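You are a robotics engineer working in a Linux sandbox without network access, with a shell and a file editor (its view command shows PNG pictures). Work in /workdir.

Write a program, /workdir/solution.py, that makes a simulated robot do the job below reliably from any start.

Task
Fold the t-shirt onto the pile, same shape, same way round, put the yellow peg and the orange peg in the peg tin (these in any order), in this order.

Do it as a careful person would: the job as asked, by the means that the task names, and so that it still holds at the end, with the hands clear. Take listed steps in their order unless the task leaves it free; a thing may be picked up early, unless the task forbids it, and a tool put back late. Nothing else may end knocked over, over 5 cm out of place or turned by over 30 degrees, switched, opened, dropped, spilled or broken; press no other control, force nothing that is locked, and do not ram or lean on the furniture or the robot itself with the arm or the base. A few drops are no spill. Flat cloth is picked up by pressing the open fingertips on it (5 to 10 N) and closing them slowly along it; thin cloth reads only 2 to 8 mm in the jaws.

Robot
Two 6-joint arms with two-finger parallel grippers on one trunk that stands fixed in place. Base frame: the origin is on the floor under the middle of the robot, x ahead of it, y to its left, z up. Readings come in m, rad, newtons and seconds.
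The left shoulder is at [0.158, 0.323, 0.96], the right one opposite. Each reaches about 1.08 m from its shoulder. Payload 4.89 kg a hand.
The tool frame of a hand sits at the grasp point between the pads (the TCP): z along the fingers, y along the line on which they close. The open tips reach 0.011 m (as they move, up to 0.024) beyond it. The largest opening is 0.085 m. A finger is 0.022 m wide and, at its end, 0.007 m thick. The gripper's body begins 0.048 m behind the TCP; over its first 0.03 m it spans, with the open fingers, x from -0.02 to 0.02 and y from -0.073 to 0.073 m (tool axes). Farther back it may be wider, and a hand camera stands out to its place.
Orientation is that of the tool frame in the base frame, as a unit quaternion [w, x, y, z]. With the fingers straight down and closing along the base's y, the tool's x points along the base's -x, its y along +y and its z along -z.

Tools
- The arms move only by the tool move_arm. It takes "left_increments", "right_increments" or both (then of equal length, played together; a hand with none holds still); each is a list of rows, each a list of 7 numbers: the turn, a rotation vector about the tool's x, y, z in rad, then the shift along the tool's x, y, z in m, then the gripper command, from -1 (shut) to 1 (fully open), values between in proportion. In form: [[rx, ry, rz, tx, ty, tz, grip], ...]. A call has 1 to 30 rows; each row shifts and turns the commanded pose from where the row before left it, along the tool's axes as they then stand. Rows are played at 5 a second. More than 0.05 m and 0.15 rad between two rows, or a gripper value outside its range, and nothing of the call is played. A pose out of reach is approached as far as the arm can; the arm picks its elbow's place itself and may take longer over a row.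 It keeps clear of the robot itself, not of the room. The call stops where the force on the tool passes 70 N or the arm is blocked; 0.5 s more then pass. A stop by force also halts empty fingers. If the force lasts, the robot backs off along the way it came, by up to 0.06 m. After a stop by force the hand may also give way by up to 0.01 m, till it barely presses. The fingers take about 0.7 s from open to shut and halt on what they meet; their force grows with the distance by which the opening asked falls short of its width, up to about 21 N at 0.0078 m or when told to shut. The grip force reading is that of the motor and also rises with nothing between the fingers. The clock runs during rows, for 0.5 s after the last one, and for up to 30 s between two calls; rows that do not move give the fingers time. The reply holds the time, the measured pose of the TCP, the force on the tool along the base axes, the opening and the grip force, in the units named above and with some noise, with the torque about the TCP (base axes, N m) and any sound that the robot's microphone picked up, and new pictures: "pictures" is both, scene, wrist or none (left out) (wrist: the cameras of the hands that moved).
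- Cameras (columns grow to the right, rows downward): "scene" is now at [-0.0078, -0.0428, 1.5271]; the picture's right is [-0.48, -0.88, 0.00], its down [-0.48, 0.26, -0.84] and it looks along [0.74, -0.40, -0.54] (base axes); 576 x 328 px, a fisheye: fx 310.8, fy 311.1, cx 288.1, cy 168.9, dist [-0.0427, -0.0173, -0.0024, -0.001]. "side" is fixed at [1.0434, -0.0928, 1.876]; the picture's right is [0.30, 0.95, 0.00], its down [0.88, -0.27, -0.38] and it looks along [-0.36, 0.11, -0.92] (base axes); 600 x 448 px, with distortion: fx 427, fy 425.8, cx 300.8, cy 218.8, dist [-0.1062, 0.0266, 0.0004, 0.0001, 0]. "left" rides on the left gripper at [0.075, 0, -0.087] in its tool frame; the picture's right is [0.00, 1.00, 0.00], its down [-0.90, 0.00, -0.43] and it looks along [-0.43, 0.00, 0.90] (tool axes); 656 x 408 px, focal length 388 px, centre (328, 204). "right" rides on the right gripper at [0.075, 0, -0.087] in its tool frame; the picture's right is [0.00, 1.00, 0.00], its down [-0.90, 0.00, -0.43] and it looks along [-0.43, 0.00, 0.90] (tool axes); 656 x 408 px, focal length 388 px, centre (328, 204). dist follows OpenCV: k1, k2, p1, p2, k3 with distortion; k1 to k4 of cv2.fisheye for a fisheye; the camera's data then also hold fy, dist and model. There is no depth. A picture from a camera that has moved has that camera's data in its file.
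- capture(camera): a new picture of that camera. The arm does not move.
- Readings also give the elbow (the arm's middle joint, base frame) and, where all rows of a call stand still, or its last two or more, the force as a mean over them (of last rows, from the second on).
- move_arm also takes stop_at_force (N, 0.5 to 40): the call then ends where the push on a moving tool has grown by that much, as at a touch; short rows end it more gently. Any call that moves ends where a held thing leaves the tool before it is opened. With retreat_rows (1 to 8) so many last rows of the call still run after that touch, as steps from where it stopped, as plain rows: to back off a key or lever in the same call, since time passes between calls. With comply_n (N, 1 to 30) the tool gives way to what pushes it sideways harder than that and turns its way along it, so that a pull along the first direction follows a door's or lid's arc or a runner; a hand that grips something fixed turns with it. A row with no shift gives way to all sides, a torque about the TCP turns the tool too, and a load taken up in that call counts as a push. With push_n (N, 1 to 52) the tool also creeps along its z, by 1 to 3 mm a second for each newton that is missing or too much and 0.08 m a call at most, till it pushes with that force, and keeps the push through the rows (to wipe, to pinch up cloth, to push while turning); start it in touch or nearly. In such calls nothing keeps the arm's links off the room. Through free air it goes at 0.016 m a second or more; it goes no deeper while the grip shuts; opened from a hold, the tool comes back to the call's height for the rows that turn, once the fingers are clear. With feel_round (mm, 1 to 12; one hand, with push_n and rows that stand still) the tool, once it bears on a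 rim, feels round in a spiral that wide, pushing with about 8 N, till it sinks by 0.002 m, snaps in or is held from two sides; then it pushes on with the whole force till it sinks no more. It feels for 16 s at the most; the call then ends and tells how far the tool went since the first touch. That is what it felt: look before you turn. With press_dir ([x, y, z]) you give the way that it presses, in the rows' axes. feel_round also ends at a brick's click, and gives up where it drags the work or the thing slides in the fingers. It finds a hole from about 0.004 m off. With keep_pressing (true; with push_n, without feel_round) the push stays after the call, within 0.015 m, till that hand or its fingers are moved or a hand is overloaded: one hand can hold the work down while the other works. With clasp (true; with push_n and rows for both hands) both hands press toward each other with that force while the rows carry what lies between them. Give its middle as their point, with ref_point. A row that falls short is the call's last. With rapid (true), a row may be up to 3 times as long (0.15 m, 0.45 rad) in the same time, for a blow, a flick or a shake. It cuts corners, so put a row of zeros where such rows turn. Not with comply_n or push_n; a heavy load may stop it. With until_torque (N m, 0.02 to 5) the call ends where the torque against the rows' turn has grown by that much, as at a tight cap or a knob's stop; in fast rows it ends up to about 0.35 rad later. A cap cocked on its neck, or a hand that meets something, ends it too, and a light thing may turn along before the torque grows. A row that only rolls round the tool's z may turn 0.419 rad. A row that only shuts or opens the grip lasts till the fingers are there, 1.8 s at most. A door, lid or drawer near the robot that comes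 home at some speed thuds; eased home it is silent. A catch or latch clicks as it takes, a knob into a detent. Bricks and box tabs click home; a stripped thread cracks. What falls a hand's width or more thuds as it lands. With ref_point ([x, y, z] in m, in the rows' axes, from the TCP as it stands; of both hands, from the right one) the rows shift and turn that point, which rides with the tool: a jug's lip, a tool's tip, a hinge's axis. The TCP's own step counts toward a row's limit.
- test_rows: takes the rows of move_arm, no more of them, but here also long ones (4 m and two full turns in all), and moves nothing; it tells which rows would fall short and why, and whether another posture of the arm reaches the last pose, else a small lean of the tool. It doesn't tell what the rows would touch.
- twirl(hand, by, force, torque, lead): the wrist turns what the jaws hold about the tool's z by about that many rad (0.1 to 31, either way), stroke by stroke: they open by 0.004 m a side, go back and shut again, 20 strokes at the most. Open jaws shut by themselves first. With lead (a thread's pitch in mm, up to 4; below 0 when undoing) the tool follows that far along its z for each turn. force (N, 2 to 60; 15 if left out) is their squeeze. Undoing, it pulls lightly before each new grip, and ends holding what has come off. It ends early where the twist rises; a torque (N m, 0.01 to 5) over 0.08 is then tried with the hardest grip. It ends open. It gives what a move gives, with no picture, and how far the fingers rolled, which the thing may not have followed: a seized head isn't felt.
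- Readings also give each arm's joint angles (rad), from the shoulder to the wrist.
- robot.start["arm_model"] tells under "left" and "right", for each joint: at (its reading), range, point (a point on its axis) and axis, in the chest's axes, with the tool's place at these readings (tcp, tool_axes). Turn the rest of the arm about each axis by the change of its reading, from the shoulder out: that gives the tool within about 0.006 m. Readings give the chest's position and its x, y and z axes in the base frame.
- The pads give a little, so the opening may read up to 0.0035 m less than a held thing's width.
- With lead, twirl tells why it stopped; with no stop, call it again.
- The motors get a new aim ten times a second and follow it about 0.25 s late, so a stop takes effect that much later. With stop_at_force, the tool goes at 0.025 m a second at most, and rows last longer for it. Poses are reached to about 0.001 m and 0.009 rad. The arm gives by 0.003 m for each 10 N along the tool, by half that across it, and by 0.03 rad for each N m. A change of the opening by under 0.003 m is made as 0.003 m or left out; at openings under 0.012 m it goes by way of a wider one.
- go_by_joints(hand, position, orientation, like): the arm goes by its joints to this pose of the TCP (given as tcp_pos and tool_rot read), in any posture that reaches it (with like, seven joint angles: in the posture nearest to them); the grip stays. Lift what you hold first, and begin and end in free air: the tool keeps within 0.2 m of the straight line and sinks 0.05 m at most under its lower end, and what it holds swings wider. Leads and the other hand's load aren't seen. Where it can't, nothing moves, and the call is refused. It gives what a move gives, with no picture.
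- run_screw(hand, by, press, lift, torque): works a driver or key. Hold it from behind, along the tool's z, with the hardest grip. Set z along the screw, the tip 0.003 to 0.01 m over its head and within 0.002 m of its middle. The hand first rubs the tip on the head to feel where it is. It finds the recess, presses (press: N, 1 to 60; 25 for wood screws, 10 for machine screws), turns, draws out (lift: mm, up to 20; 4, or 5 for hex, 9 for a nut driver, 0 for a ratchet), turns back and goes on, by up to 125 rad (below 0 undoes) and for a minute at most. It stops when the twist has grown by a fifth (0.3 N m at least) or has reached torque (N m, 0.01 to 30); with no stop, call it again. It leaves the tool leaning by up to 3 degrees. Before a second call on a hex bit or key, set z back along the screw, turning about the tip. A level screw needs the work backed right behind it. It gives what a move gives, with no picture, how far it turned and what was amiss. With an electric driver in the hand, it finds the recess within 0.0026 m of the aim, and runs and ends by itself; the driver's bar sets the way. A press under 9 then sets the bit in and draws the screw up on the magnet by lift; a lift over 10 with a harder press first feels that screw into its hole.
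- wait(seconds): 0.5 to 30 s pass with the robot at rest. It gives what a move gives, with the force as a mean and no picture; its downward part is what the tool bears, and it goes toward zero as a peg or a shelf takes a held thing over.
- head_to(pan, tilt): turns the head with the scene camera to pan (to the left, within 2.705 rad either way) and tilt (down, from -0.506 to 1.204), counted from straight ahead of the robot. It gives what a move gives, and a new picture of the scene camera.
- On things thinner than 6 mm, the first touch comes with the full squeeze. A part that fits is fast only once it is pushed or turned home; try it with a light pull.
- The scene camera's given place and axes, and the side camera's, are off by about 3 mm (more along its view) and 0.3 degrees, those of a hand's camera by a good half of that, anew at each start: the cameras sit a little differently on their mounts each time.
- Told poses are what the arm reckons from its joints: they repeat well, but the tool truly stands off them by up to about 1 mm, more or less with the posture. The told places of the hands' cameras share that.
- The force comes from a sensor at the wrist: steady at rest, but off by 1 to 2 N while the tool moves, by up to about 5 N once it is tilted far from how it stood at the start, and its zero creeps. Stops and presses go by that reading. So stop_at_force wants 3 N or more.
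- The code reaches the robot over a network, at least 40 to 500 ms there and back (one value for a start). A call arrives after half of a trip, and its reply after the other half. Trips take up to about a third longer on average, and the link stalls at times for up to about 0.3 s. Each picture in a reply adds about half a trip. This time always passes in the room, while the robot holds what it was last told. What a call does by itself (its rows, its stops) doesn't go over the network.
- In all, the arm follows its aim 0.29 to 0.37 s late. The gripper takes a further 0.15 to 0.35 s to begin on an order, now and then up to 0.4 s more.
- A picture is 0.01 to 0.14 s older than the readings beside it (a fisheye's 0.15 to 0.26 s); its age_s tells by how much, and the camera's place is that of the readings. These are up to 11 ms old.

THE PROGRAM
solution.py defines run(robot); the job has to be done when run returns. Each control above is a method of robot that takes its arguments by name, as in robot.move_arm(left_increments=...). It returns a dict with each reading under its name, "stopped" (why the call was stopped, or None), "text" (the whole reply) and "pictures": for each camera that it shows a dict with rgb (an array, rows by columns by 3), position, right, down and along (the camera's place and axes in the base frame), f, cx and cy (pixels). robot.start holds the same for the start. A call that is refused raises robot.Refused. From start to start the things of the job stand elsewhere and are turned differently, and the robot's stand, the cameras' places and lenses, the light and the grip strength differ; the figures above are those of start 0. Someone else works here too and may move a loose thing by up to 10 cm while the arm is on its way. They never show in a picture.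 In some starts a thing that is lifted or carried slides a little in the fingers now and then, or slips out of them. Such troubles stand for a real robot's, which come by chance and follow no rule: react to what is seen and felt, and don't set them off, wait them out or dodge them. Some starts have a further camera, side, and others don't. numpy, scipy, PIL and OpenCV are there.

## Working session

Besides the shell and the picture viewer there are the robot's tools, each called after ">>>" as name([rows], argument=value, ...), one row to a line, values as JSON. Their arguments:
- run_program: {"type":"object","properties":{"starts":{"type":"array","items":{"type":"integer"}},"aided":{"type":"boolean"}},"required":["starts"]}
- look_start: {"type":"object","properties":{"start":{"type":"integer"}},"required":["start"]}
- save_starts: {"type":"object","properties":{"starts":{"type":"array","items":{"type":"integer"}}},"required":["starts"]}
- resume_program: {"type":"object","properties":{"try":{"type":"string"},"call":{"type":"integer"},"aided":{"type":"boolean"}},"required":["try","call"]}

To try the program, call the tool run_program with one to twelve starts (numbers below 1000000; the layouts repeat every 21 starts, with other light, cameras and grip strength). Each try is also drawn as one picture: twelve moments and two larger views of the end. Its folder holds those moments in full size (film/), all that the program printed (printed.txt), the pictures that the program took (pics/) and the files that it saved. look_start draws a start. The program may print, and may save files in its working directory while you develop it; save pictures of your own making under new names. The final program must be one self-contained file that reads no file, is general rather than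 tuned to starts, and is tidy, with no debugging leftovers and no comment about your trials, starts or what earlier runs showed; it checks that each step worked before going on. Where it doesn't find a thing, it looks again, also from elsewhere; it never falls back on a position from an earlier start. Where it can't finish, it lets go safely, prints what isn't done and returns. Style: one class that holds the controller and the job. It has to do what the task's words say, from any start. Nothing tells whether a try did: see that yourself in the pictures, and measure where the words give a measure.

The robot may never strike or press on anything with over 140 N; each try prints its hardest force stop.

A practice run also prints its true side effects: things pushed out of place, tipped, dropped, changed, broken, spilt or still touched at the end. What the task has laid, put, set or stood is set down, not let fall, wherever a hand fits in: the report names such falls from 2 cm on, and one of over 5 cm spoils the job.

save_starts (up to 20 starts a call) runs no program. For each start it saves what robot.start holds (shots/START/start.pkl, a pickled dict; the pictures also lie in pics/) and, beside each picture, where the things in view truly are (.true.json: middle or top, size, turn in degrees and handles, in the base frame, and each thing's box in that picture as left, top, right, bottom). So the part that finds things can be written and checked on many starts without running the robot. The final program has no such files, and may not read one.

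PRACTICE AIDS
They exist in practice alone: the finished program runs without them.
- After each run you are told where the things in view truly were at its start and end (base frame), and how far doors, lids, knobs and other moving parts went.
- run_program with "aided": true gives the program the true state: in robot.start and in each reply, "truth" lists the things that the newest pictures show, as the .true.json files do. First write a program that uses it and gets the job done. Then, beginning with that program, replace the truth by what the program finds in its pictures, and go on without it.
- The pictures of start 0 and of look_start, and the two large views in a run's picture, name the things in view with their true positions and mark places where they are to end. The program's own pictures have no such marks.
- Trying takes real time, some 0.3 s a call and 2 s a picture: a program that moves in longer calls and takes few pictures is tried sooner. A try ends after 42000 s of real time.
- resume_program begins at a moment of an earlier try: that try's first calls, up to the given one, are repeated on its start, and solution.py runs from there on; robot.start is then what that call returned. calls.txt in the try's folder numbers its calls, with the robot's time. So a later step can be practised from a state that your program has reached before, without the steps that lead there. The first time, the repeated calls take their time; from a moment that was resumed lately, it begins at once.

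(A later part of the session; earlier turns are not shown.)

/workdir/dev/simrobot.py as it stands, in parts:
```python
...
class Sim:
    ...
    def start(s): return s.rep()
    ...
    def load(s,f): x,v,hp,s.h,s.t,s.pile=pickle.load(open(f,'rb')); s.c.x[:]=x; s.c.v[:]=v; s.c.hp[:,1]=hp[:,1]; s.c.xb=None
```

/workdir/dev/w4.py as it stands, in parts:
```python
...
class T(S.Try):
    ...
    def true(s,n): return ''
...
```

```bash
cd /workdir; sed -n 760,1064p src/main.py
```

```text
        before = np.zeros(grid.shape, bool)
        before[tuple(np.clip(part, 0, len(grid) - 1).astype(int) for part in (cells.real, cells.imag))] = True
        changed = np.where(before, self.coloured(view, "wood"), self.coloured(view, "shirt"))
        return self.morph(changed & self.on_table(grid), cv2.MORPH_OPEN, 7).sum() * step ** 2

    def heap_grips(self):
        """Bring the hands over the two ends of the heap's longest span, and return their grips."""
        for _ in range(3):
            points = self.inspect("shirt")
            way = max(self.unit(np.arange(0, 180, 2) * DEG), key=lambda way: np.ptp((points / way).real))
            along = (points / way).real
            ends = {"left": along > along.max() - 0.031, "right": along < along.min() + 0.031}
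            grips = {hand: self.grip_pose(hand, points[ends[hand]].mean(), np.angle(way) + twist * DEG, 0.05, play=40)
                     for hand, twist in (("left", 160), ("right", 70))}
            if None in grips.values():
                raise RuntimeError("the shirt is out of reach")
            self.move(*self.travel({hand: self.raised(hand, pose, 0.1) for hand, pose in grips.items()}, 0.1),
                      {"rows": 1})
            if self.heap_mismatch(points) < 0.002:
                break
        return grips

    def spread_line(self):
        """The line on which the heap is laid out: clear of the pile, and as far as may be between the arms."""
        return min(self.shirt_line, max(self.shoulder("right").imag + 0.5, self.pile.at.imag + 0.4))

    def spread_shirt(self):
        """Lift the heap by its ends, swing it out over the table and draw it down toward the edge."""
        line = self.spread_line()

        def hang(depth, height, slope=0.016, skew=0, stride=0.048):
            poses = {hand: Pose(complex(depth, line) + 0.13j * side * self.unit(skew * DEG),
                                height - side * slope, -side * 70 * DEG, 40 * DEG * self.unit(-side * 70 * DEG), 0.0)
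                     for hand, side in SIDE.items()}
            return {**{hand: self.in_reach(hand, pose) for hand, pose in poses.items()}, "stride": stride}

        far = next((depth for depth in np.arange(0.28, 0.16, -0.01)
                    if all(abs(hang(depth, 0.43)[hand].lean) < (62 + 150 * max(0.21 - depth, 0)) * DEG
                           for hand in HANDS)), 0.16)
        self.pinch(self.heap_grips())
        if (self.carry_cloth({**{hand: self.raised(hand, self.aim[hand], 0.15) for hand in HANDS}, "stride": 0.08},
                             hang(0.1, 0.4, stride=0.08), hang(far - 0.28, 0.46, stride=0.08), {"rows": 1})
                and self.carry_cloth(hang(far, 0.43, stride=0.14), hang(far - 0.05, 0.26, stride=0.12),
                                     hang(0.09, 0.1, 0.008, 6, 0.07), hang(0.02, 0.022, 0, 11))):
            self.let_go({hand: 0.05j * side for hand, side in SIDE.items()}, 0.04)
            self.places["shirt"] = complex(0.15, line)

    def see_spread_shirt(self):
        """A grid of places on the table, and those that the shirt and its print cover; None if it is a heap."""
        at = complex(0.15, self.places["shirt"].imag - 0.02)
        picture = self.look_at(self.nearer_hand(at), at, 0.42, way=0.0)
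        grid, view = self.top_view(picture, at, 0.33, 0.004, 0.0015)
        cloth = self.patches(self.morph(self.coloured(view, "shirt") & (grid.real > -0.04), cv2.MORPH_CLOSE, 7))
        if not cloth or cloth[0].sum() * 0.0015 ** 2 < 0.045:
            return None
        return grid, cloth[0], self.print_in(view, cloth[0])

    def print_in(self, view, cloth):
        """The disc in the middle of the shirt's print."""
        mask = self.morph(self.coloured(view, "print") & cloth, cv2.MORPH_OPEN, 7)
        return (self.patches(mask) + [mask])[0]

    def hem_grips(self):
        """Grips on the corners of the hem. A shirt that is still a heap is spread out first."""
        for _ in range(3):
            spread = self.see_spread_shirt()
            if spread:
                inner = spread[0][self.morph(spread[1], cv2.MORPH_ERODE, 33)]
                grips = {}
                for hand, side in SIDE.items():
                    beyond = np.maximum(abs(inner - self.shoulder(hand)) - UPRIGHT_REACH - 0.12, 0)
                    corner = inner[np.argmax((inner / self.unit(side * 42 * DEG)).real - 10 * beyond)]
                    grips[hand] = self.grip_pose(hand, corner, 0.0, PINCH_WIDTH, play=45)
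                if None in grips.values():
                    raise RuntimeError("the shirt's hem is out of reach")
                if (grips["left"].at - grips["right"].at).imag > 0.14:
                    return grips
            self.spread_shirt()
        raise RuntimeError("the shirt would not spread out")

    def straighten_shirt(self):
        """Hang the shirt by its hem, so that its chest unrolls, and draw it back up over the table's edge."""
        grips = self.hem_grips()
        self.pinch(grips, taut=True)
        span = self.aim["left"].at - self.aim["right"].at
        start = self.aim["right"].at + span / 2

        def hang(middle, height, line=1j, stride=0.048):
            poses = {hand: Pose(middle + side * (abs(span) / 2 + 0.004) * line, height,
                                grips[hand].yaw + np.angle(line / span), 0j, 0.0) for hand, side in SIDE.items()}
            return {**{hand: self.in_reach(hand, pose) for hand, pose in poses.items()}, "stride": stride}

        def at(depth):
            return complex(depth, self.shirt_line)

        far = next((depth for depth in np.arange(0.27, 0.22, -0.005)
                    if all(abs(hang(at(depth), 0.02)[hand].lean) < 52 * DEG for hand in HANDS)), 0.22)
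        if not (self.carry_cloth(hang(start - 0.02, 0.08, span / abs(span)), hang(at(0.1), 0.33, stride=0.07),
                                 hang(at(-0.05), 0.46, stride=0.06), {"rows": 2})
                and self.carry_cloth(hang(at(-0.05), 0.27, stride=0.06), hang(at(0.06), 0.16),
                                     hang(at(far - 0.06), 0.04), hang(at(far), 0.012))):
            return False
        self.let_go({hand: 0.02j * side for hand, side in SIDE.items()})
        self.places["shirt"] = at(0.15)
        return True

    def far_edge(self, points, centre):
        """The far edge of the cloth on these places: its point on this line, and the way square out of it."""
        lateral = centre + np.arange(-0.08, 0.081, 0.01)
        edge = np.array([points.real[abs(points.imag - line) < 0.002].max(initial=0) for line in lateral])
        pairs = np.triu_indices(len(lateral), 5)
        slope = np.median(np.subtract.outer(edge, edge)[pairs] / np.subtract.outer(lateral, lateral)[pairs])
        return complex(np.median(edge - slope * (lateral - centre)), centre), self.unit(-np.arctan(slope))

    def waist(self):
        """The ends of the line on which the shirt is to be halved; None unless it lies spread out and face up."""
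        spread = self.see_spread_shirt()
        if not spread or spread[2].sum() < 60:
            return None
        grid, cloth, disc = spread
        points = grid[cloth]
        hem, down = self.far_edge(points, np.median(points.imag[points.real > 0.12]))
        middle = hem - HEM_HALF * down
        local = (points - middle) / down
        ends = {}
        for hand, side in SIDE.items():
            half = min((side * local.imag)[abs(local.real - ahead) < 0.003].max(initial=0) + 0.15 * ahead
                       for ahead in np.arange(0, 0.061, 0.01))
            ends[hand] = middle + 1j * side * (half - 0.022) * down
        print_from_hem = (hem - grid[disc].mean()) / down
        return ends if abs(ends["left"] - ends["right"]) > 0.2 and abs(print_from_hem - 0.28) < 0.035 else None

    def halve_shirt(self):
        """Lift the shirt by its waist and draw it onto the table again, the hem half under the chest."""
        ends = self.waist()
        if not ends:
            return False
        span, middle = ends["left"] - ends["right"], (ends["left"] + ends["right"]) / 2
        self.pinch({hand: Pose(at, 0.0, self.wrap(np.angle(-span), -np.pi / 2), 0j, PINCH_WIDTH)
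                    for hand, at in ends.items()})
        line = self.halving_line

        def hold(centre, height, way=1j):
            return {hand: self.in_reach(hand, Pose(centre + side * (abs(span) / 2 + 0.001) * way, height,
                                                   np.angle(way) - np.pi, 0j, 0.0)) for hand, side in SIDE.items()}

        def at(depth, height):
            return hold(complex(depth, line), height)

        if not (self.carry_cloth(hold(middle, 0.11, span / abs(span)), at(0.01, 0.24), at(-0.06, 0.26), {"rows": 1})
                and self.carry_cloth(at(-0.06, 0.19), at(-0.005, 0.14), at(0.065, 0.075), at(0.12, 0.028),
                                     at(WAIST_DEPTH, 0.014))):
            return False
        self.let_go({hand: 0.025 for hand in HANDS})
        self.places["shirt"] = complex(0.07, line)
        return True

    def fold_line(self):
        """The line by which the halved shirt is carried: where it meets the waist, and its way to the collar."""
        at = self.places["shirt"]
        grid, view = self.top_view(self.look_at("left", at, 0.33, way=-np.pi / 2), at, 0.27, 0.012, 0.0015)
        cloth = self.patches(self.morph(self.coloured(view, "shirt"), cv2.MORPH_CLOSE, 7))
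        disc = self.print_in(view, cloth[0]) if cloth else np.zeros(1)
        if disc.sum() < 60:
            raise RuntimeError("the halved shirt does not lie face up")
        middle = grid[disc].mean()
        waist, down = self.far_edge(grid[cloth[0]], middle.imag)
        return Place(waist + 1j * (((middle - waist) / down).imag + FOLD_LINE) * down, np.pi + np.angle(down))

    def clamp_open_end(self, line):
        """With the right hand, scoop up the halved shirt's layers where they hang over the edge, and clamp them."""
        collar = self.unit(line.yaw)

        def jaws(depth, height, width, swing):
            """The pose that has the lower fingertip at this depth and height."""
            depth += width / 2 * np.cos(CLAMP_LEAN) - 0.011 * np.sin(swing)
            return Pose(line.at + (depth - line.at.real) / collar.real * collar, height + width / 2 * np.sin(CLAMP_LEAN),
                        line.yaw - 1.5 * np.pi + swing, -CLAMP_LEAN * collar * self.unit(swing), width)

        swing = max(np.arange(0, 25, 3) * DEG,
                    key=lambda swing: min(self.spare_reach("right", jaws(-0.004, -0.065, FULL_OPENING, swing)), 0.01))

        def at(depth, height, width=FULL_OPENING, rows=1):
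            return {"right": jaws(depth, height, width, swing), "rows": rows}

        self.move(*self.travel({"right": at(-0.09, -0.057)["right"]}, 0.14), {"rows": 1})
        for attempt, low in enumerate((-0.057, -0.064, -0.052)):
            if attempt:
                self.move(at(-0.004, 0.002, rows=4), {"rows": 1}, at(-0.075, 0.0), at(-0.075, low), {"rows": 1})
            if not self.move(at(-0.03, low), at(-0.004, low, rows=2), at(-0.004, 0.002, rows=4),
                             at(-0.003, 0.008, 0.0, 6), {"rows": 3}):
                break
            if self.opening("right") > (3.55 if attempt < 2 else 1) * LAYER:
                return
        raise RuntimeError("the fingers got no hold of the shirt's open end")

    def fold_onto_pile(self):
        """Lift the halved shirt by one fold line and lay it on the pile to and fro, so that both sides go under."""
        line = self.fold_line()
        self.clamp_open_end(line)
        self.pinch({"left": Pose(line.at + 0.02 * self.unit(line.yaw), 0.0, line.yaw - np.pi, 0j, PINCH_WIDTH)})
        start = self.aim["left"].at
        span = abs(self.aim["right"].at - start) + 0.002
        yaw = self.wrap(self.pile.yaw + 2 * DEG, 1.5 * np.pi)

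        def hold(at, height, part=1.0):
            way = line.yaw + part * (yaw - line.yaw)
            collar = self.unit(way)
            return {"left": self.in_reach("left", Pose(at, height, way - np.pi, part * (15 + 15j) * DEG * collar, 0.0)),
                    "right": self.in_reach("right", Pose(at + span * collar, height, way - 1.5 * np.pi,
                                                         -CLAMP_LEAN * collar, 0.0))}

        way_down = [(self.pile.at - complex(0.098, aside) * self.unit(yaw), self.pile_height + height)
                    for aside, height in Z_FOLD]
        over = way_down[0][0]
        lift = [hold(start + part * (over - start), height, part)
                for part, height in ((0.0, 0.12), (0.2, 0.27), (0.45, 0.36), (0.72, 0.37), (1.0, 0.37))]
        if not (self.carry_cloth(*lift) and self.lay_down([hold(*point) for point in way_down])):
            raise RuntimeError("the shirt slipped out of the fingers")
        left, right = (self.aim[hand] for hand in HANDS)
        left, right = left._replace(width=PINCH_WIDTH), right._replace(width=0.02)
        drawn = right._replace(at=right.at + 0.06 * self.unit(yaw), height=right.height + 0.01)
        self.move({"left": left, "right": right, "rows": 2}, {"rows": 2},
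                  {"left": self.raised("left", left, 0.15), "right": drawn})

    def lay_down(self, steps):
        return self.carry_cloth({"rows": 2}, *steps)

    def packet_place(self):
        at = self.pile.at
        picture = self.look_at("right", at, 0.33)
        grid, view = self.top_view(picture, at, 0.25, self.pile_height + 0.005, 0.0015)
        cover = self.coloured(view, "shirt") | self.coloured(view, "pile") & self.on_table(grid, 0.02)
        return self.rectangle(grid[self.patches(self.morph(cover, cv2.MORPH_OPEN, 7))[0]])[0]

    def bring_pile(self):
        self.see_pile(False)
        self.pile_home = self.pile
        self.slide_pile(self.pile_spot, False, self.halving_line - 0.2, 0.022)

    def fold_shirt(self):
        self.spread_shirt()
        if not any(self.straighten_shirt() and self.halve_shirt() for _ in range(3)):
            raise RuntimeError("the shirt would not lie straight")
        self.bring_pile()
        self.fold_onto_pile()
        at, yaw = self.packet_place()
        self.packet_offset = Place((at - self.pile.at) / self.unit(self.pile.yaw),
                                   self.wrap(yaw - self.pile.yaw, 0, np.pi / 2))

    # ------------------------------------------------------------------ the job

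    def measure_table(self):
        """Feel for the table's top at a bare place and for its edge, and set the table's frame by them."""
        spot = self.free_spot(self.places["pile"], 0.03, lambda at: np.min(
            [abs(at - place) - OUTLINES[name][2] - 0.03 for name, place in self.places.items()], axis=0) > 0)
        top = self.touch(self.nearer_hand(spot), spot, 0.0)
        probe = Pose(complex(-0.035, self.shirt_line + 0.1), top - 0.016, -np.pi / 2, CLAMP_LEAN + 0j, 0.0)
        self.move(*self.travel(self.with_other_resting("right", probe), 0.2), {"rows": 1})
        if self.move({"right": probe._replace(at=probe.at + 0.06)}, stop_at_force=4):
            raise RuntimeError("felt no edge where the table's was expected")
        edge = self.aim["right"].at.real + 0.003
        self.move({"right": probe}, {"right": probe._replace(height=0.15)})
        top *= abs(top) > 0.002
        self.origin, self.table_z = self.origin + edge * self.inward, self.table_z + top
        self.places = {name: at - edge for name, at in self.places.items()}
        self.aim = {hand: pose._replace(at=pose.at - edge, height=pose.height - top) for hand, pose in self.aim.items()}

    def prepare(self):
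        self.survey()
        self.plan_work()
        self.measure_table()
        self.measure_pile()
        self.make_room()

    def restore(self):
        """Put the pile and the tin back where they stood."""
        if self.pile_home:
            self.slide_pile(self.pile_home, self.packet_offset is not None, self.halving_line, 0.018)
        if self.tin_home:
            self.slide_tin(self.tin_home)

    def stand_back(self):
        """Set down what a hand may still hold, and draw both hands away."""
        for hand in HANDS:
            if self.aim[hand].width == 0:
                if self.holds_cloth(hand) and self.on_table(self.aim[hand].at):
                    self.move({hand: self.aim[hand]._replace(height=0.005)}, stop_at_force=4)
                self.let_go({hand: 0j})
        self.rest()

    def do_job(self):
        steps = [(self.prepare, "making room"), (self.fold_shirt, "folding the t-shirt onto the pile"),
                 (self.restore, "putting the pile and the tin back"), (self.put_pegs_in_tin, "putting the pegs in the tin")]
        for index, (step, _) in enumerate(steps):
            try:
                step()
            except (RuntimeError, self.robot.Refused) as trouble:
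                print(f"Stopped: {trouble}. Not done: {'; '.join(name for _, name in steps[index:])}.")
                break
        self.stand_back()


def run(robot):
    LaundryRobot(robot).do_job()
```

```bash
cd /workdir; cat dev/build.sh; echo ------; cat dev/log.py; echo ------; cat dev/r4.py; echo ------; cat dev/w4.py; echo -----; cat dev/fake.py; echo ----; cat dev/world.py
```

```text
#!/bin/bash
cd /workdir; python - <<'P' > /tmp/key.py
import pickle
print('KEY=',{tuple(pickle.load(open(f'shots/{n}/start.pkl','rb'))['left_tcp_pos']):n for n in range(40)})
P
cat src/main.py dev/log.py /tmp/key.py dev/$1 > solution.py; python -c "import solution; print(len(solution.KEY))"
------


import time as _time, sys as _sys, traceback as _tb
np.set_printoptions(precision=3, suppress=True, linewidth=200)
class Dev(LaundryRobot):
    truth = {}
    def __init__(s, robot):
        s.t0 = _time.time(); s.n = 0; super().__init__(robot); s.note(robot.start)
    def log(s, *a): print(f"[{s.n} {s.readings['time_s']:.1f}|{_time.time()-s.t0:.0f}]", *a, flush=True)
    def note(s, r):
        for t in r.get('truth') or []: s.truth[t['name']] = t
    def true(s, name):
        key = {'tin': 'peg tin', 'shirt': 'sky', 'pile': 'red'}.get(name, name)
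        for k, t in s.truth.items():
            if key in k and 'goal' not in k:
                return f"true {s.to_table(t.get('centre', t.get('top'))):.3f} {t.get('yaw', 0) - np.angle(s.inward) / DEG:.0f}" + (
                    ' corners ' + ' '.join(f'{s.to_table(c):.3f}' for c in t['own_corners']) + f" neck {s.to_table(t['neck']):.3f} top {t.get('top_z')}" if 'own_corners' in t else '')
        return ''
    def call(s, control, **k):
        r = super().call(control, **k); s.n += 1; s.note(r)
        f = _sys._getframe(1); names = []
        while f and len(names) < 3:
            if f.f_code.co_name not in ('move', 'call', '<lambda>', '<genexpr>'): names.append(f.f_code.co_name)
            f = f.f_back
        hs = [h for h in HANDS if h + '_increments' in k]
        s.log(control, '<'.join(names), len(k[hs[0] + '_increments']) if hs else k.get('camera', ''), 'R' if k.get('rapid') else '',
              *[f"{h[0]}: {s.measured_pose(h, s.aim[h].width, 0).at:.3f} z{s.measured_pose(h, s.aim[h].width, 0).height:.3f} F{s.force(h)} o{s.opening(h)}" for h in hs],
              *(['PICS', *r['pictures']] if control == 'move_arm' and r.get('pictures') else []))
        for l in r['text'].split('\n'):
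            if not l.startswith(('time_s', 'left_', 'right_', 'chest', 'head pan', 'left joints', 'right joints', 'taken')): print('   !', l[:250])
        return r
    def snap(s, *cams):
        for c in cams:
            try: s.call('capture', camera=c)
            except s.robot.Refused: pass
    def survey(s):
        super().survey(); s.log('>> table', s.origin, np.angle(s.inward) / DEG, np.array(s.table_ends))
        for n, p in s.places.items(): s.log('>> survey', n, f'{p:.3f}', s.true(n))
    def peg_place(s, name):
        p = super().peg_place(name); s.log('>>', name, f'{p.at:.3f} {p.yaw/DEG:.0f}', s.true(name)); return p
    def tin_place(s):
        p, size = super().tin_place(); s.log('>> tin', f'{p.at:.3f} {p.yaw/DEG:.0f} size {size:.3f}', s.true('tin')); return p, size
    def lies_in_tin(s, *a):
        x = super().lies_in_tin(*a); s.log('>> in tin', a[0], x, s.true(a[0])); return x
    def measure_pile(s):
        super().measure_pile(); s.log('>> pile', f'{s.pile.at:.3f} {s.pile.yaw/DEG:.1f} size {s.pile_size:.3f} h {s.pile_height:.4f}', s.true('pile'))
    def see_pile(s, loaded):
        super().see_pile(loaded); s.log('>> see pile', f'{s.pile.at:.3f} {s.pile.yaw/DEG:.1f}', s.true('pile'))
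    def push_pile(s, goal):
        d = s.push_contact(Place(*map(np.array, s.pile)), Place(*map(np.array, goal)))
        s.log(f'>> push {s.pile.at:.3f} {s.pile.yaw/DEG:.0f} -> {goal.at:.3f} {goal.yaw/DEG:.0f} diff {d[2]:.2f} dir {np.angle(d[0])/DEG:.0f}'); super().push_pile(goal)
    def move_peg(s, n, p, g, **k):
        x = super().move_peg(n, p, g, **k); s.log(f'>> moved {n} {p.at:.3f} -> {g.at:.3f}', x); return x
    def key(s): return KEY[min(KEY, key=lambda k: np.linalg.norm(np.subtract(k, s.robot.start['left_tcp_pos'])))]
------
class Try(Dev):
    film=False
    def call(s,control,**k):
        if s.film and control=='move_arm' and 'pictures' not in k: k['pictures']='scene'
        return super().call(control,**k)
    def rel(s):
        t=next((t for k,t in s.truth.items() if 'sky' in k and 'goal' not in k),None)
        if not t: return ''
        f=lambda p:f"({((s.to_table(p)-s.pile.at)/s.unit(s.pile.yaw))*1000:.0f} z{(p[2]-0.74)*1000:.0f})"
        return 'own '+' '.join(map(f,t['own_corners']))+' neck '+f(t['neck'])+' out '+' '.join(map(f,t['corners']))+f" top {t['top_z']-0.74:.3f}"
    def put_back(s): s.log('>> PUT BACK'); s.snap('left','right'); super().put_back()
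    def look_at(s,*a,**k):
        f=s.film; s.film=False; p=super().look_at(*a,**k); s.film=f; return p
    def measure_table(s): o=s.origin; super().measure_table(); s.log(f'>> edge shift {(s.origin-o)/s.inward:.4f} z {s.table_z:.4f}'); s.log('>> table', s.origin, np.angle(s.inward) / DEG)
    def heap_mismatch(s,*a): x=super().heap_mismatch(*a); s.log(f'>> mismatch {x:.5f}'); return x
    def spread_shirt(s):
        s.log('>> spots',s.pile_spot,s.shirt_line,s.spread_line()); super().spread_shirt(); s.log('>> spread',s.true('shirt'))
    def see_spread_shirt(s):
        x=super().see_spread_shirt(); s.log('>> area',x and (x[1].sum()*0.0015**2,x[2].sum())); return x
    def straighten_shirt(s): x=super().straighten_shirt(); s.log('>> straight',x,s.true('shirt')); return x
    def waist(s):
        x=super().waist(); s.log('>> waist',x and (np.array([*x.values()]),abs(x['left']-x['right'])),s.true('shirt')); s.film=True; return x
    def halve_shirt(s): x=super().halve_shirt(); s.log('>> halved',x); return x
    def fold_line(s): x=super().fold_line(); s.log(f'>> fold line {x.at:.3f} {x.yaw/DEG:.1f}',s.true('shirt')); return x
    def clamp_open_end(s,l): super().clamp_open_end(l); s.log('>> clamp',s.opening('right')); s.snap('right')
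    def lay_down(s,steps):
        if TWICE:
            if not s.carry_cloth({**s.aim,'rows':2},pictures='both'): return False
            top=dict(s.aim)
            for part in (steps[:3],steps[3:5],steps[5:]):
                if not s.carry_cloth(*part,{'rows':1},pictures='both'): return False
                s.log('>> part',s.rel())
            s.snap('side')
            if not s.carry_cloth({h:s.raised(h,s.aim[h],0.25) for h in HANDS},top,{'rows':3}): return False
        x=s.carry_cloth({'rows':2},*steps,{'rows':1},pictures='both'); s.log('>> laid',s.rel()); return x
    def side_look(s,at,h,way,lean):
        p=s.in_reach('right',Pose(at,h,way,lean,FULL_OPENING)); f=s.film; s.film=False; s.move(*s.travel(s.with_other_resting('right',p),0.2),{'rows':1}); s.call('capture',camera='right'); s.film=f
    def fold_onto_pile(s):
        super().fold_onto_pile(); s.film=False; c=s.unit(s.pile.yaw)
        s.side_look(s.pile.at+0.17+0.12*c,0.11,2.5,0j); s.side_look(s.pile.at-0.17+0.03*c,0.08,0.0,55*DEG); s.side_look(s.pile.at+0.22*c,0.08,np.pi/2,-55*DEG*c)
        s.log(f'>> final pile {s.pile.at:.4f} {s.pile.yaw:.4f} {s.origin:.4f} {s.inward:.4f}')
    def packet_place(s):
        p=super().packet_place(); s.log(f'>> packet {p.at:.3f} {p.yaw/DEG:.0f}',s.rel(),'| red',s.true('pile'),'white',s.true('white')); return p
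TWICE=False
P1=((0.09,0.3),(-0.025,0.21),(-0.11,0.175),(-0.09,0.135),(-0.025,0.098),(0.02,0.04),(0.048,0.025),(0.068,0.023))
P2=((0.09,0.3),(-0.015,0.2),(-0.08,0.16),(-0.068,0.125),(-0.02,0.09),(0.02,0.038),(0.048,0.025),(0.068,0.023))
VAR={2:dict(TWICE=1),5:{},6:dict(TWICE=1,ROLL=25*DEG),7:dict(ROLL=25*DEG),13:dict(TWICE=1),15:dict(CLAMP_LEAN=50*DEG),18:dict(TWICE=1,CLAMP_LEAN=70*DEG),
 32:dict(CLAMP_LEAN=70*DEG,FOLD_LINE=0.08),33:dict(TWICE=1,FOLD_LINE=0.08),35:dict(Z_FOLD=P1),37:dict(TWICE=1,Z_FOLD=P2),38:{}}
def run(robot):
    try:
        t=Try(robot); v=VAR.get(t.key(),{}); globals().update(v); print('>> var',t.key(),v); t.do_job()
    except Exception: print(_tb.format_exc())
    print(' '*3000)
------
"""purely kinematic dry run of the shirt steps, with arm clearance"""
import sys; sys.path[:0]=['/workdir/dev','/workdir']
from world import *; import solution as S, arms
kw=eval('dict('+sys.argv[2]+')'); O=kw.get
S.__dict__.update({k:v for k,v in kw.items() if k.isupper()})
r=World(O('n',3),O('pa',0)); DEG=S.DEG
class T(S.Try):
    def move(s,*steps,**o):
        cur=dict(s.aim); worst=(9,); name=sys._getframe(1).f_code.co_name+'<'+sys._getframe(2).f_code.co_name
        for st in steps:
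            nxt={h:st.get(h,cur[h]) for h in HANDS}
            for t in (0.33,0.67,1):
                P={h:S.Pose(*(a+(b-a)*t for a,b in zip(cur[h],nxt[h]))) for h in HANDS}; c=arms.clearance(s,P); worst=min(worst,c+tuple(f'{p.at:.2f} z{p.height:.2f}' for p in P.values()))
                for h,p in P.items():
                    sp=s.spare_reach(h,p); q=arms.chain(s,h,p)[1]; qq=p.yaw-s.heading(h,p.at)
                    if sp<0.0 or t==1 and h in st and (abs(qq)>2.6 or abs(p.lean)>65*DEG or O('all') and s.stage=='Y'): print(f'  ? {name} {h} at {p.at:.2f} z{p.height:.2f} spare {sp:.3f} yaw-head {qq/DEG:.0f} q6 {q/DEG:.0f} lean {p.lean/DEG:.0f}')
            cur=nxt
        if worst[0]<0.03: print(f'  ? {name} clearance {worst[0]:.3f}',worst[1:])
        return super().move(*steps,**o)
    stage=''
    def true(s,n): return ''
    def rel(s): return ''
    def snap(s,*a): pass
    def key(s): return O('n',3)
    def holds_cloth(s,h): return True
    def measure_table(s): s.origin=complex(r.edge0); s.inward=1+0j; s.read_aims()
    def spread_shirt(s): s.stage='A'; S.LaundryRobot.spread_shirt(s); r.heap=None
    def hem_grips(s): return {h:s.grip_pose(h,complex(0.25,s.spread_line()+0.11*g),0.0,S.PINCH_WIDTH,play=45) for h,g in S.SIDE.items()}
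    def waist(s): s.stage='M'; return {h:complex(0.06,s.shirt_line+0.122*g) for h,g in S.SIDE.items()}
    def fold_line(s): s.stage='Y'; s.look_at('left',s.places['shirt'],0.33,way=-np.pi/2); return S.Place(complex(0.18,s.shirt_line+0.03+S.FOLD_LINE),np.pi)
    def packet_place(s): s.stage=''; s.look_at('right',s.pile.at,0.33); return S.Place(complex(*r.pile[:2])-s.origin,r.pile[2])
    def put_pegs_in_tin(s): pass
T(r).do_job()
-----
import pickle, json, numpy as np, sys
from scipy.spatial.transform import Rotation as Rot
class Fake:
    class Refused(Exception): pass
    def __init__(s,start,hook=None):
        s.start=pickle.load(open(f'/workdir/shots/{start}/start.pkl','rb')); s.start['truth']=json.load(open(f'/workdir/shots/{start}/pics/000_side.true.json'))['things']; s.st=dict(s.start); s.hook=hook; s.n=0
    def rep(s):
        s.n+=1
        if s.hook: s.hook(s)
        return {**s.st,'text':'taken'}
    def head_to(s,**k): return s.rep()
    def wait(s,**k): return s.rep()
    def capture(s,**k): return s.rep()
    def move_arm(s,rapid=False,**k):
        for h in('left','right'):
            rows=k.get(h+'_increments')
            if not rows: continue
            assert len(rows)<=30
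            q=s.st[h+'_tool_rot']; R=Rot.from_quat([*q[1:],q[0]]); p=np.array(s.st[h+'_tcp_pos'])
            for r in rows:
                m=3 if rapid else 1
                assert np.linalg.norm(r[:3])<=0.15*m and np.linalg.norm(r[3:6])<=0.05*m,r
                p=p+R.apply(r[3:6]); R=R*Rot.from_rotvec(r[:3])
            q=R.as_quat(); s.st[h+'_tool_rot']=[q[3],*q[:3]]; s.st[h+'_tcp_pos']=list(p)
        s.st['time_s']+=0.2*len(rows or k.get('left_increments'))+0.7
        return s.rep()
----
import sys,json,glob,pickle; sys.path[:0]=['/workdir/src','/workdir/dev']
from simrobot import *; from sheet import sheet
import main as M
EDGE={**dict.fromkeys((1,2,10,12,14,18,19,20),.6),**dict.fromkeys((7,8,11,16),.65),**dict.fromkeys((0,3,4,5,6,15,17),.7),13:.75}
PILEY={0:-.62,1:-.56,2:-.59,3:-.43,4:-.47,5:-.48,6:-.55,7:-.55,8:-.56,10:-.46,11:-.48,12:-.46,13:-.48,14:-.42,15:-.58,16:-.6,17:-.4,18:-.5,19:-.6,20:-.61}
u=lambda a:np.exp(1j*a); CO=np.array([1+1j,-1+1j,-1-1j,1-1j]); box=lambda c,a,l,w:c+(CO.real*l+1j*CO.imag*w)/2*u(a)
WOOD=np.array([150,120,80.]); col=lambda a,b,l=0:WOOD*np.exp(np.array([a,0,b])+l)
class World(Sim):
    def __init__(s,n,pa=0,cloth=True,**k):
        s.d=pickle.load(open(f'/workdir/shots/{n}/start.pkl','rb')); e=s.edge0=EDGE[n]; super().__init__(edge=e,pile=(e+0.22,PILEY[n],np.radians(pa)),**k)
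        T={}
        for f in glob.glob(f'/workdir/shots/{n}/pics/*.true.json'):
            for t in json.load(open(f))['things']: T[t['name']]=t
        g=lambda k:[complex(*T[k].get('centre',T[k].get('top'))[:2]),np.radians(T[k].get('yaw',0))]
        s.o={'tin':g('peg tin'),'yellow':g('yellow peg'),'orange':g('orange peg')}; s.heap=g('sky blue t-shirt')[0]; s.ends=(s.heap.imag-0.61,s.heap.imag+0.79); s.held={}; s.cloth=False; s.pan=0; s.pics=[]; s.tc=0; s.c.flat((3,3),0,1)
    @property
    def start(s): return {**s.d,**s.rep()}
    def tick(s):
        if s.cloth:
            near=min(np.linalg.norm(s.c.x[:,:3]-H.p,axis=1).min() for H in s.h.values())<0.07 or np.abs(s.c.v).max()>0.01; s.tc+=0.02*near
            super().tick()
        else:
            s.t+=0.02
            for H in s.h.values(): H.p=H.p+(H.cp-H.p)*0.2; H.p1=H.p.copy(); H.R=H.R1=H.cR; H.w+=np.clip(H.cw-H.w,-.003,.003)
        for h,H in s.h.items():
            R=H.R.as_matrix(); tip=H.p+ext(H.w)*R[:,2]; z=tip[2]-ZT; c=complex(*tip[:2]); y=complex(*R[:2,1]); ya=np.angle(y)
            if h in s.held:
                k,dp,da=s.held[h]; s.o[k]=[c+dp*u(ya),ya+da]
                if H.cw>0.02: del s.held[h]
            elif H.cw<H.w+1e-4 and H.cw<0.016 and H.w<0.02 and z<0.03:
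                for k,(p,a) in s.o.items():
                    l=(c-p)/u(a)
                    if (abs(max(abs(l.real)-.07,abs(l.imag)-.045))<.012) if k=='tin' else abs(l.real)<.03 and abs(l.imag)<.018: s.held[h]=(k,(p-c)/u(ya),a-ya if k=='tin' else np.pi/2)
            if z<0.02 and H.w>0.05:
                for _ in range(30):
                    pc=complex(*s.pile[:2]); moved=0
                    for g in(1,-1):
                        f=c+g*y*(H.w/2+0.0035); l=(f-pc)/u(s.pile[2]); dx,dy=0.1255-abs(l.real),0.1055-abs(l.imag)
                        if min(dx,dy)>1e-4:
                            n=-np.sign(l.real) if dx<dy else -1j*np.sign(l.imag); d=min(dx,dy)*n
                            key=(h,g); an=getattr(s,'an',{}); s.an=an; an.setdefault(key,l); tg=((l-an[key])/n).imag; tg=np.clip(tg,-0.5*abs(d),0.5*abs(d)); d=(d+1j*n*tg)*0.3
                            m=(np.conj(l)*d).imag/0.1**2; q=d*u(s.pile[2]); s.pile[0]+=q.real; s.pile[1]+=q.imag; s.pile[2]+=m; moved=1
                            if s.cloth and s.c.x[:,2].min()>ZT+0.02:
                                x=s.c.x[:,0]+1j*s.c.x[:,1]; x=(x-pc)*u(m)+pc+q; s.c.x[:,0]=x.real; s.c.x[:,1]=x.imag
                            pc=complex(*s.pile[:2])
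                    if not moved: break
                s.an={(h,g):(c+g*y*(H.w/2+0.0035)-pc)/u(s.pile[2]) for g in(1,-1)}
    def rep(s):
        r=super().rep()
        for h in s.held: r[h+'_opening']=0.0029 if s.held[h][0]=='tin' else 0.0156
        return r
    def move_arm(s,**k):
        for h in HANDS:
            for r in k.get(h+'_increments',[]):
                f=3 if k.get('rapid') else 1; assert np.linalg.norm(r[:3])<=0.15*f and np.linalg.norm(r[3:6])<=0.05*f,r
        r=super().move_arm(**k)
        if k.get('stop_at_force'):
            for h in HANDS:
                H=s.h[h]; tip=H.p+ext(H.w)*H.R.as_matrix()[:,2]; d=s.support(tip)-tip[2]
                if h+'_increments' in k and d>0:
                    for p in(H.p,H.p1,H.cp): p[2]+=d
                    r=s.rep(); r['stopped']='force'
        return r
    def head_to(s,pan,tilt): s.pan,s.tilt=pan,tilt; s.t+=1; return s.capture('scene')
    def capture(s,camera):
        if camera=='scene':
            c=dict(s.d['pictures']['scene']); p,t=s.pan,s.tilt; c['along']=np.array([np.cos(p)*np.cos(t),np.sin(p)*np.cos(t),-np.sin(t)]); c['right']=np.array([np.sin(p),-np.cos(p),0]); c['down']=np.cross(c['along'],c['right']); W,Hh=576,328
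        else:
            H=s.h[camera]; R=H.R.as_matrix(); c=dict(position=H.p+R@[0.075,0,-0.087],right=R[:,1],down=R@[-0.903,0,-0.43],along=R@[-0.43,0,0.903],f=388,cx=328,cy=204); W,Hh=656,408
        from cam import ray
        d=ray(c,np.dstack(np.meshgrid(np.arange(W),np.arange(Hh)))).reshape(Hh,W,3); P=c['position']+d*((ZT-c['position'][2])/np.minimum(d[...,2:],-1e-3))
        on=(P[...,0]>s.edge0-(0.016 if camera=='scene' else 0))&(P[...,0]<s.edge0+0.75)&(P[...,1]>s.ends[0])&(P[...,1]<s.ends[1]); im=np.where(on[...,None],WOOD,col(0.4,0.15,-0.8)).astype(np.uint8)
        pj=lambda p:np.stack(M.LaundryRobot.project(c,p),-1)
        def prism(q,z0,z1,cl):
            p=np.array([[v.real,v.imag,ZT+z] for v in q for z in(z0,z1)])
            if ((p-c['position'])@c['along']).min()>0.03: cv2.fillConvexPoly(im,cv2.convexHull((pj(p)*16).astype(np.int32)),cl.tolist(),cv2.LINE_AA,4)
        pc=complex(*s.pile[:2]); prism(box(pc,s.pile[2],.229,.189),0,.021,col(-.22,.38)); prism(box(pc,s.pile[2],.229,.189),.021,.042,col(.45,.28,-.5)); prism(box(pc+.108*u(s.pile[2]),s.pile[2],.015,.08),.042,.042,WOOD)
        prism(box(*s.o['tin'],.14,.09),.02,.04,col(-.62,0,-.2)); prism(box(*s.o['yellow'],.074,.017),0,.016,col(0,-.6)); prism(box(*s.o['orange'],.074,.017),0,.016,col(.35,-.35,-.3))
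        if s.heap is not None: prism(s.heap+np.array([0.14j,-0.09+0.05j,-0.07-0.08j,0.08-0.11j,0.08+0.06j]),0,0.01,col(-.55,.57))
        if s.cloth:
            ci,m,z,ids=s.c.draw(lambda x:np.c_[pj(x),(x-c['position'])@c['along']],W,Hh,c['along']); sh=ci.max(2,keepdims=True)/235.*0.5+0.55
            sun=(ci[...,2]>1.5*ci[...,0].astype(float))&(ci[...,1]>1.5*ci[...,0].astype(float)); im=np.where(m[...,None],np.where(sun[...,None],col(0,-.5),col(-.55,.57))*sh,im).clip(0,255).astype(np.uint8)
        c['rgb']=im; c.pop('tints',None); r=s.rep(); r['pictures']={camera:c}; s.pics.append(im[...,::-1]); return r
```

```bash
cd /workdir; cat dev/simrobot.py | head -60; cat dev/arms.py; python3 - <<'P'
import pickle,json,glob
d=pickle.load(open('shots/9/start.pkl','rb'))
print({k:v for k,v in d.items() if k not in('pictures','arm_model','text')})
print(d['arm_model']['left']['point'][0],d['arm_model']['right']['point'][0], d['pictures'].keys())
for f in glob.glob('shots/9/pics/*.true.json'):
    print(f)
    for t in json.load(open(f))['things']: print('  ',{k:v for k,v in t.items() if k in('name','centre','top','yaw','size')})
P
```

```text
import numpy as np, cv2, pickle, time, sys
sys.path.insert(0,'/workdir/dev')
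from cloth import *
from scipy.spatial.transform import Rotation as Rot
HANDS=('left','right'); ZT=0.74
def ext(w): return 0.024-(0.0572-np.sqrt(0.0572**2-(max(w/2-0.005,0))**2))
class Hand:
    def __init__(s,p,R): s.cp,s.cR,s.cw=np.array(p,float),R,0.085; s.p,s.R,s.w=s.cp.copy(),R,0.085; s.p1=s.p.copy(); s.R1=R; s.att=[]; s.mode=None; s.gap=0; s.lift=0; s.cool=0; s.dw=0
class Sim:
    class Refused(Exception): pass
    def __init__(s,edge=0.6,pile=(0.85,-0.45,0),**k):
        s.c=Cloth(**k); s.edge=edge; s.pile=list(pile); s.t=0; R=Rot.from_quat([0,1,0,0]); s.h={'left':Hand((0.55,0.3,1.05),R),'right':Hand((0.55,-0.3,1.05),R)}; s.shots=[]; s.prev=None; s.film=None
    @property
    def start(s): return s.rep()
    def support(s,p):
        d=p[:2]-s.pile[:2]; a=s.pile[2]; l=np.array([d[0]*np.cos(a)+d[1]*np.sin(a),-d[0]*np.sin(a)+d[1]*np.cos(a)])
        return ZT+0.042 if abs(l[0])<0.1145 and abs(l[1])<0.0945 else ZT if p[0]>s.edge else 0
    def under(s,p,top):
        x=s.c.x; T=s.c.T; a,b,c=(x[T[:,k],:2]-p[:2] for k in range(3)); cr=lambda a,b:a[:,0]*b[:,1]-a[:,1]*b[:,0]
        w=np.c_[cr(b,c),cr(c,a),cr(a,b)]; w/=w.sum(1,keepdims=True)+1e-18; k=np.where(w.min(1)>=0)[0]; z=(x[T[k,:3],2]*w[k]).sum(1); o=np.argsort(z)
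        return [(T[k[i],:3],w[k[i]]) for i in o if z[i]<top]
    def grip(s,H):
        R=H.R.as_matrix(); tip=H.p+ext(H.w)*R[:,2]; sup=s.support(tip); hh=s.c.par['h']; x=s.c.x[:,:3]; H.cool-=0.02
        low=tip[2]-0.011*abs(R[2,0])-(H.w/2+0.007)*abs(R[2,1])
        if H.mode is None and H.cool<0 and low<sup+0.035 and H.w>0.02:
            n=max(len(s.under(tip+R[:,1]*g*(H.w/2+0.004),sup+0.07)) for g in(1,-1)); H.lift=max(sup+n*hh+0.003-low,0) if n else 0
            if H.cw<H.w-0.002 and low<sup+0.004+0.0015*n:
                H.mode='closing'; H.att=[]; H.sup=sup; nl=[]
                for g in(1,-1):
                    m=0
                    for dx in(-0.007,0.007):
                        q=tip+R[:,1]*g*(H.w/2+0.0035)+R[:,0]*dx; hits=s.under(q,sup+0.07); m=max(m,len(hits))
                        for i,(t,w) in enumerate(hits): H.att.append([t,w,g,dx,sup+(i+0.5)*hh])
                    nl.append(m)
                l=(x-tip)@R; e=(x[s.c.E[:,0]]+x[s.c.E[:,1]])/2; l=np.r_[l,(e-tip)@R]; ii=np.r_[np.c_[np.arange(s.c.n),np.arange(s.c.n)],s.c.E]
                d=np.r_[x,e]-tip; fx=np.cross(R[:,1],[0,0,1])
                H.mid=ii[(abs(d@fx)<0.011)&(abs(l[:,1])<H.w/2)&(d[:,2]<0.07)]; H.gap=max(sum(nl),2)*hh*0.9 if len(H.mid) else 0; H.nl=nl
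                s.c.skip[:]=0
        elif H.mode!='closing': H.lift*=0.8
        if H.mode=='closing':
            if H.w<=H.gap+0.0005:
                l=(x-tip)@R; k=np.unique(H.mid[H.mid[:,0]==H.mid[:,1]]); k=k[abs(l[k,0])<0.016]
                k=np.union1d(k,[t[np.argmax(w)] for t,w,*_ in H.att if l[t[np.argmax(w)],2]<-0.003]).astype(int)
                H.mode='held' if len(k) else None; H.k=k; H.loc=(x[k]-H.p)@R; H.att=[]; H.w0=H.w
        if H.mode and H.cw>H.gap+0.004 and H.cw>H.w+0.001: H.mode=None; H.gap=0; H.cool=0.8; H.att=[]
    def tick(s):
        """20 ms"""
        c=s.c; rows=[]; B=np.zeros((8,8,4)); hh=c.par['h']; x=c.x[:,:3]; c.skip[:]=0
        def box(k,o,R,hs,mu,r,cap=0.01): B[k,0,:3]=o; B[k,1:4,:3]=R.T; B[k,4,:3]=hs; B[k,7,:3]=mu,cap,r
        box(0,(s.edge+0.5,0,ZT-0.025),np.eye(3),(0.495,1,0.02),c.par['mut'],0.005+hh/2)
        box(1,(*s.pile[:2],ZT+0.011),Rot.from_rotvec([0,0,s.pile[2]]).as_matrix(),(0.1085,0.0885,0.025),0.7,0.006+hh/2)
        for j,H in enumerate(s.h.values()):
            p0,R0,w0=H.p.copy(),H.R,H.w
            H.p1+=(H.cp-H.p1)*0.18; H.p+=(H.p1-H.p)*0.18; H.R1=H.R1*Rot.from_rotvec((H.R1.inv()*H.cR).as_rotvec()*0.18); H.R=H.R*Rot.from_rotvec((H.R.inv()*H.R1).as_rotvec()*0.18)
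            H.w=max(H.w+np.clip((H.cw-H.w)*0.1,-0.0024,0.0024),H.gap)
            s.grip(H); R=H.R.as_matrix(); Ro=R0.as_matrix(); tip=H.p+ext(H.w)*R[:,2]; tip0=p0+ext(w0)*Ro[:,2]
            up=np.array([0,0,H.lift])
            for g in(0,1): box(2+3*j+g,tip0+up+Ro[:,1]*(1-2*g)*(w0/2+0.005)-Ro[:,2]*0.032,Ro,(0.009,0.001,0.028),0.6,0.005,0.0001)
            box(4+3*j,p0+up-Ro[:,2]*0.13,Ro,(0.025,0.04,0.07),0.4,0.01,0.0001)
            if H.mode is None and (H.cool>-0.5 or tip[2]>tip0[2]+1e-4): B[2+3*j:4+3*j,0,2]+=5
import sys,pickle; sys.path[:0]=['/workdir/src','/workdir/dev']
import numpy as np
from main import *
def chain(L,hand,pose):
    """points of the arm: tip, tcp.., wrist3, wrist2, wrist1, elbow ; and joint6"""
    tcp,ax=L.tool_frame(pose); sh=np.add(L.robot.start['arm_model'][hand]['point'][0],L.robot.start['chest position']); z=ax[:,2]
    w3=tcp-0.242*z; w=w3-sh; pan=np.arctan2(w[1],w[0])+SIDE[hand]*np.arcsin(min(0.134/np.hypot(*w[:2]),1)); ac=np.array([-np.sin(pan),np.cos(pan),0]); fw=np.array([np.cos(pan),np.sin(pan),0])
    link=np.cross(z,ac); link/=np.linalg.norm(link); w2=w3-0.1*link; w1=w2+SIDE[hand]*0.134*ac; d=w1-sh; r,h=d@fw,d[2]; D=min(np.hypot(r,h),0.8165)
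    a=np.arctan2(h,r)+np.arccos((0.425**2+D*D-0.392**2)/(2*0.425*D)); el=sh+0.425*(np.cos(a)*fw+[0,0,np.sin(a)])
    q6=np.arctan2(-link@ax[:,1],-link@ax[:,0]); cam=tcp+ax@[0.075,0,-0.087]
    return {'grip':(tcp-0.06*z,tcp-0.14*z,0.045),'w3':(tcp-0.14*z,w3-0.02*z,0.045),'w2':(w3,w2-0.02*link,0.045),'w1':(w2,w1+SIDE[hand]*0.02*ac,0.05),'fore':(w1,el,0.045),'cam':(cam,cam-0.02*z,0.025)},q6
def clearance(L,poses):
    A,B=(chain(L,h,poses[h])[0] for h in HANDS); t=np.linspace(0,1,14)[:,None]; best=(9,)
    for a,(p,q,r) in A.items():
        for b,(u,v,s) in B.items():
            d=np.linalg.norm((p+(q-p)*t)[:,None]-(u+(v-u)*t)[None],axis=2).min()-r-s; best=min(best,(d,a,b))
    return best
def rob(n,edge):
    class R: start=pickle.load(open(f'/workdir/shots/{n}/start.pkl','rb'))
    L=LaundryRobot(R); L.origin=complex(edge); return L
if __name__=='__main__':
    for n,edge,l,r,z,lean,yaw,tag in ((21,.701,-0.044-0.086j,0.210-0.065j,.061,30,-84.8,'ok'),(21,.701,-0.047-0.064j,0.207-0.041j,.105,30,-84.8,'STOP'),(27,.716,-0.032-0.057j,0.223-0.060j,.062,30,-90,'ok'),(27,.716,-0.032-0.052j,0.224-0.057j,.07,30,-90,'STOP'),
        (34,.741,-0.021-0.214j,0.211-0.215j,.307,0,-90,'ok'),(34,.741,-0.022-0.174j,0.210-0.178j,.2,12,-90,'STOP'),(26,.697,-0.031-0.031j,0.222-0.048j,.133,30,-93.5,'ok')):
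        L=rob(n,edge); P={h:L.in_reach(h,Pose(at,z,yaw*DEG+np.pi/2,lean*DEG*L.unit(yaw*DEG),0.03)) for h,at in (('left',l),('right',r))}
        print(n,tag,clearance(L,P),[f'{abs(p.lean)/DEG:.0f}' for p in P.values()])
{'stopped': None, 'time_s': 0.0, 'left_tcp_pos': [0.5569, -0.0635, 1.0429], 'left_tool_rot': [0.0, -0.001, 1.0, -0.001], 'left_ft_force': [0.0, 0.0, 0.0], 'left_wrist_torque': [0.0, 0.0, 0.0], 'left_opening': 0.0853, 'left_grasp_force': 0.1, 'left_joint angles': [0.578, 0.469, 0.0, 1.241, 1.71, 1.571, 0.578], 'left_elbow': [0.2169, 0.3091, 1.3391], 'right_tcp_pos': [0.493, -0.6238, 1.0687], 'right_tool_rot': [0.0, 0.0, 1.0, -0.001], 'right_ft_force': [0.0, 0.0, 0.0], 'right_wrist_torque': [0.0, 0.0, 0.0], 'right_opening': 0.0853, 'right_grasp_force': 0.1, 'right_joint angles': [-0.724, -0.061, 0.0, 1.82, 1.761, 1.571, -0.724], 'right_elbow': [0.045, -0.3979, 1.384], 'chest position': [-0.0, 0.0, 0.96], 'chest axes': [[1.0, 0.0002, 0.0], [-0.0002, 1.0, 0.0], [0.0, 0.0, 1.0]], 'head pan, tilt': [-0.606, 0.812]}
[0.06, 0.42, 0.0] [0.06, -0.42, 0.0] dict_keys(['scene', 'right', 'left', 'side'])
shots/9/pics/000_side.true.json
   {'name': 'sky blue t-shirt', 'centre': [0.554, -0.524, 0.766]}
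   {'name': 'yellow peg', 'centre': [1.036, -0.305, 0.748], 'size': [0.074, 0.018, 0.016], 'yaw': -161.0}
   {'name': 'peg tin', 'top': [0.706, -0.243, 0.744], 'size': [0.13, 0.08], 'yaw': -132.0}
   {'name': 'orange peg', 'centre': [0.709, -0.406, 0.748], 'size': [0.074, 0.018, 0.016], 'yaw': 11.0}
   {'name': 'peg tin', 'centre': [0.706, -0.243, 0.76], 'size': [0.14, 0.09, 0.04], 'yaw': -132.0}
   {'name': 'folded red t-shirt', 'centre': [0.323, -0.804, 0.771], 'size': [0.189, 0.229, 0.021], 'yaw': -160.0}
   {'name': 'folded white t-shirt', 'centre': [0.317, -0.801, 0.75], 'size': [0.189, 0.229, 0.021], 'yaw': -162.0}
shots/9/pics/000_scene.true.json
   {'name': 'sky blue t-shirt', 'centre': [0.554, -0.524, 0.766]}
   {'name': 'yellow peg', 'centre': [1.036, -0.305, 0.748], 'size': [0.074, 0.018, 0.016], 'yaw': -161.0}
   {'name': 'peg tin', 'top': [0.706, -0.243, 0.744], 'size': [0.13, 0.08], 'yaw': -132.0}
   {'name': 'orange peg', 'centre': [0.709, -0.406, 0.748], 'size': [0.074, 0.018, 0.016], 'yaw': 11.0}
   {'name': 'peg tin', 'centre': [0.706, -0.243, 0.76], 'size': [0.14, 0.09, 0.04], 'yaw': -132.0}
   {'name': 'folded red t-shirt', 'centre': [0.323, -0.804, 0.771], 'size': [0.189, 0.229, 0.021], 'yaw': -160.0}
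   {'name': 'folded white t-shirt', 'centre': [0.317, -0.801, 0.75], 'size': [0.189, 0.229, 0.021], 'yaw': -162.0}
shots/9/pics/000_right.true.json
   {'name': 'sky blue t-shirt', 'centre': [0.554, -0.524, 0.766]}
   {'name': 'yellow peg', 'centre': [1.036, -0.305, 0.748], 'size': [0.074, 0.018, 0.016], 'yaw': -161.0}
   {'name': 'peg tin', 'top': [0.706, -0.243, 0.744], 'size': [0.13, 0.08], 'yaw': -132.0}
   {'name': 'orange peg', 'centre': [0.709, -0.406, 0.748], 'size': [0.074, 0.018, 0.016], 'yaw': 11.0}
   {'name': 'peg tin', 'centre': [0.706, -0.243, 0.76], 'size': [0.14, 0.09, 0.04], 'yaw': -132.0}
   {'name': 'folded red t-shirt', 'centre': [0.323, -0.804, 0.771], 'size': [0.189, 0.229, 0.021], 'yaw': -160.0}
   {'name': 'folded white t-shirt', 'centre': [0.317, -0.801, 0.75], 'size': [0.189, 0.229, 0.021], 'yaw': -162.0}
shots/9/pics/000_left.true.json
   {'name': 'sky blue t-shirt', 'centre': [0.554, -0.524, 0.766]}
   {'name': 'yellow peg', 'centre': [1.036, -0.305, 0.748], 'size': [0.074, 0.018, 0.016], 'yaw': -161.0}
   {'name': 'peg tin', 'top': [0.706, -0.243, 0.744], 'size': [0.13, 0.08], 'yaw': -132.0}
   {'name': 'orange peg', 'centre': [0.709, -0.406, 0.748], 'size': [0.074, 0.018, 0.016], 'yaw': 11.0}
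   {'name': 'peg tin', 'centre': [0.706, -0.243, 0.76], 'size': [0.14, 0.09, 0.04], 'yaw': -132.0}
   {'name': 'folded red t-shirt', 'centre': [0.323, -0.804, 0.771], 'size': [0.189, 0.229, 0.021], 'yaw': -160.0}
   {'name': 'folded white t-shirt', 'centre': [0.317, -0.801, 0.75], 'size': [0.189, 0.229, 0.021], 'yaw': -162.0}
```

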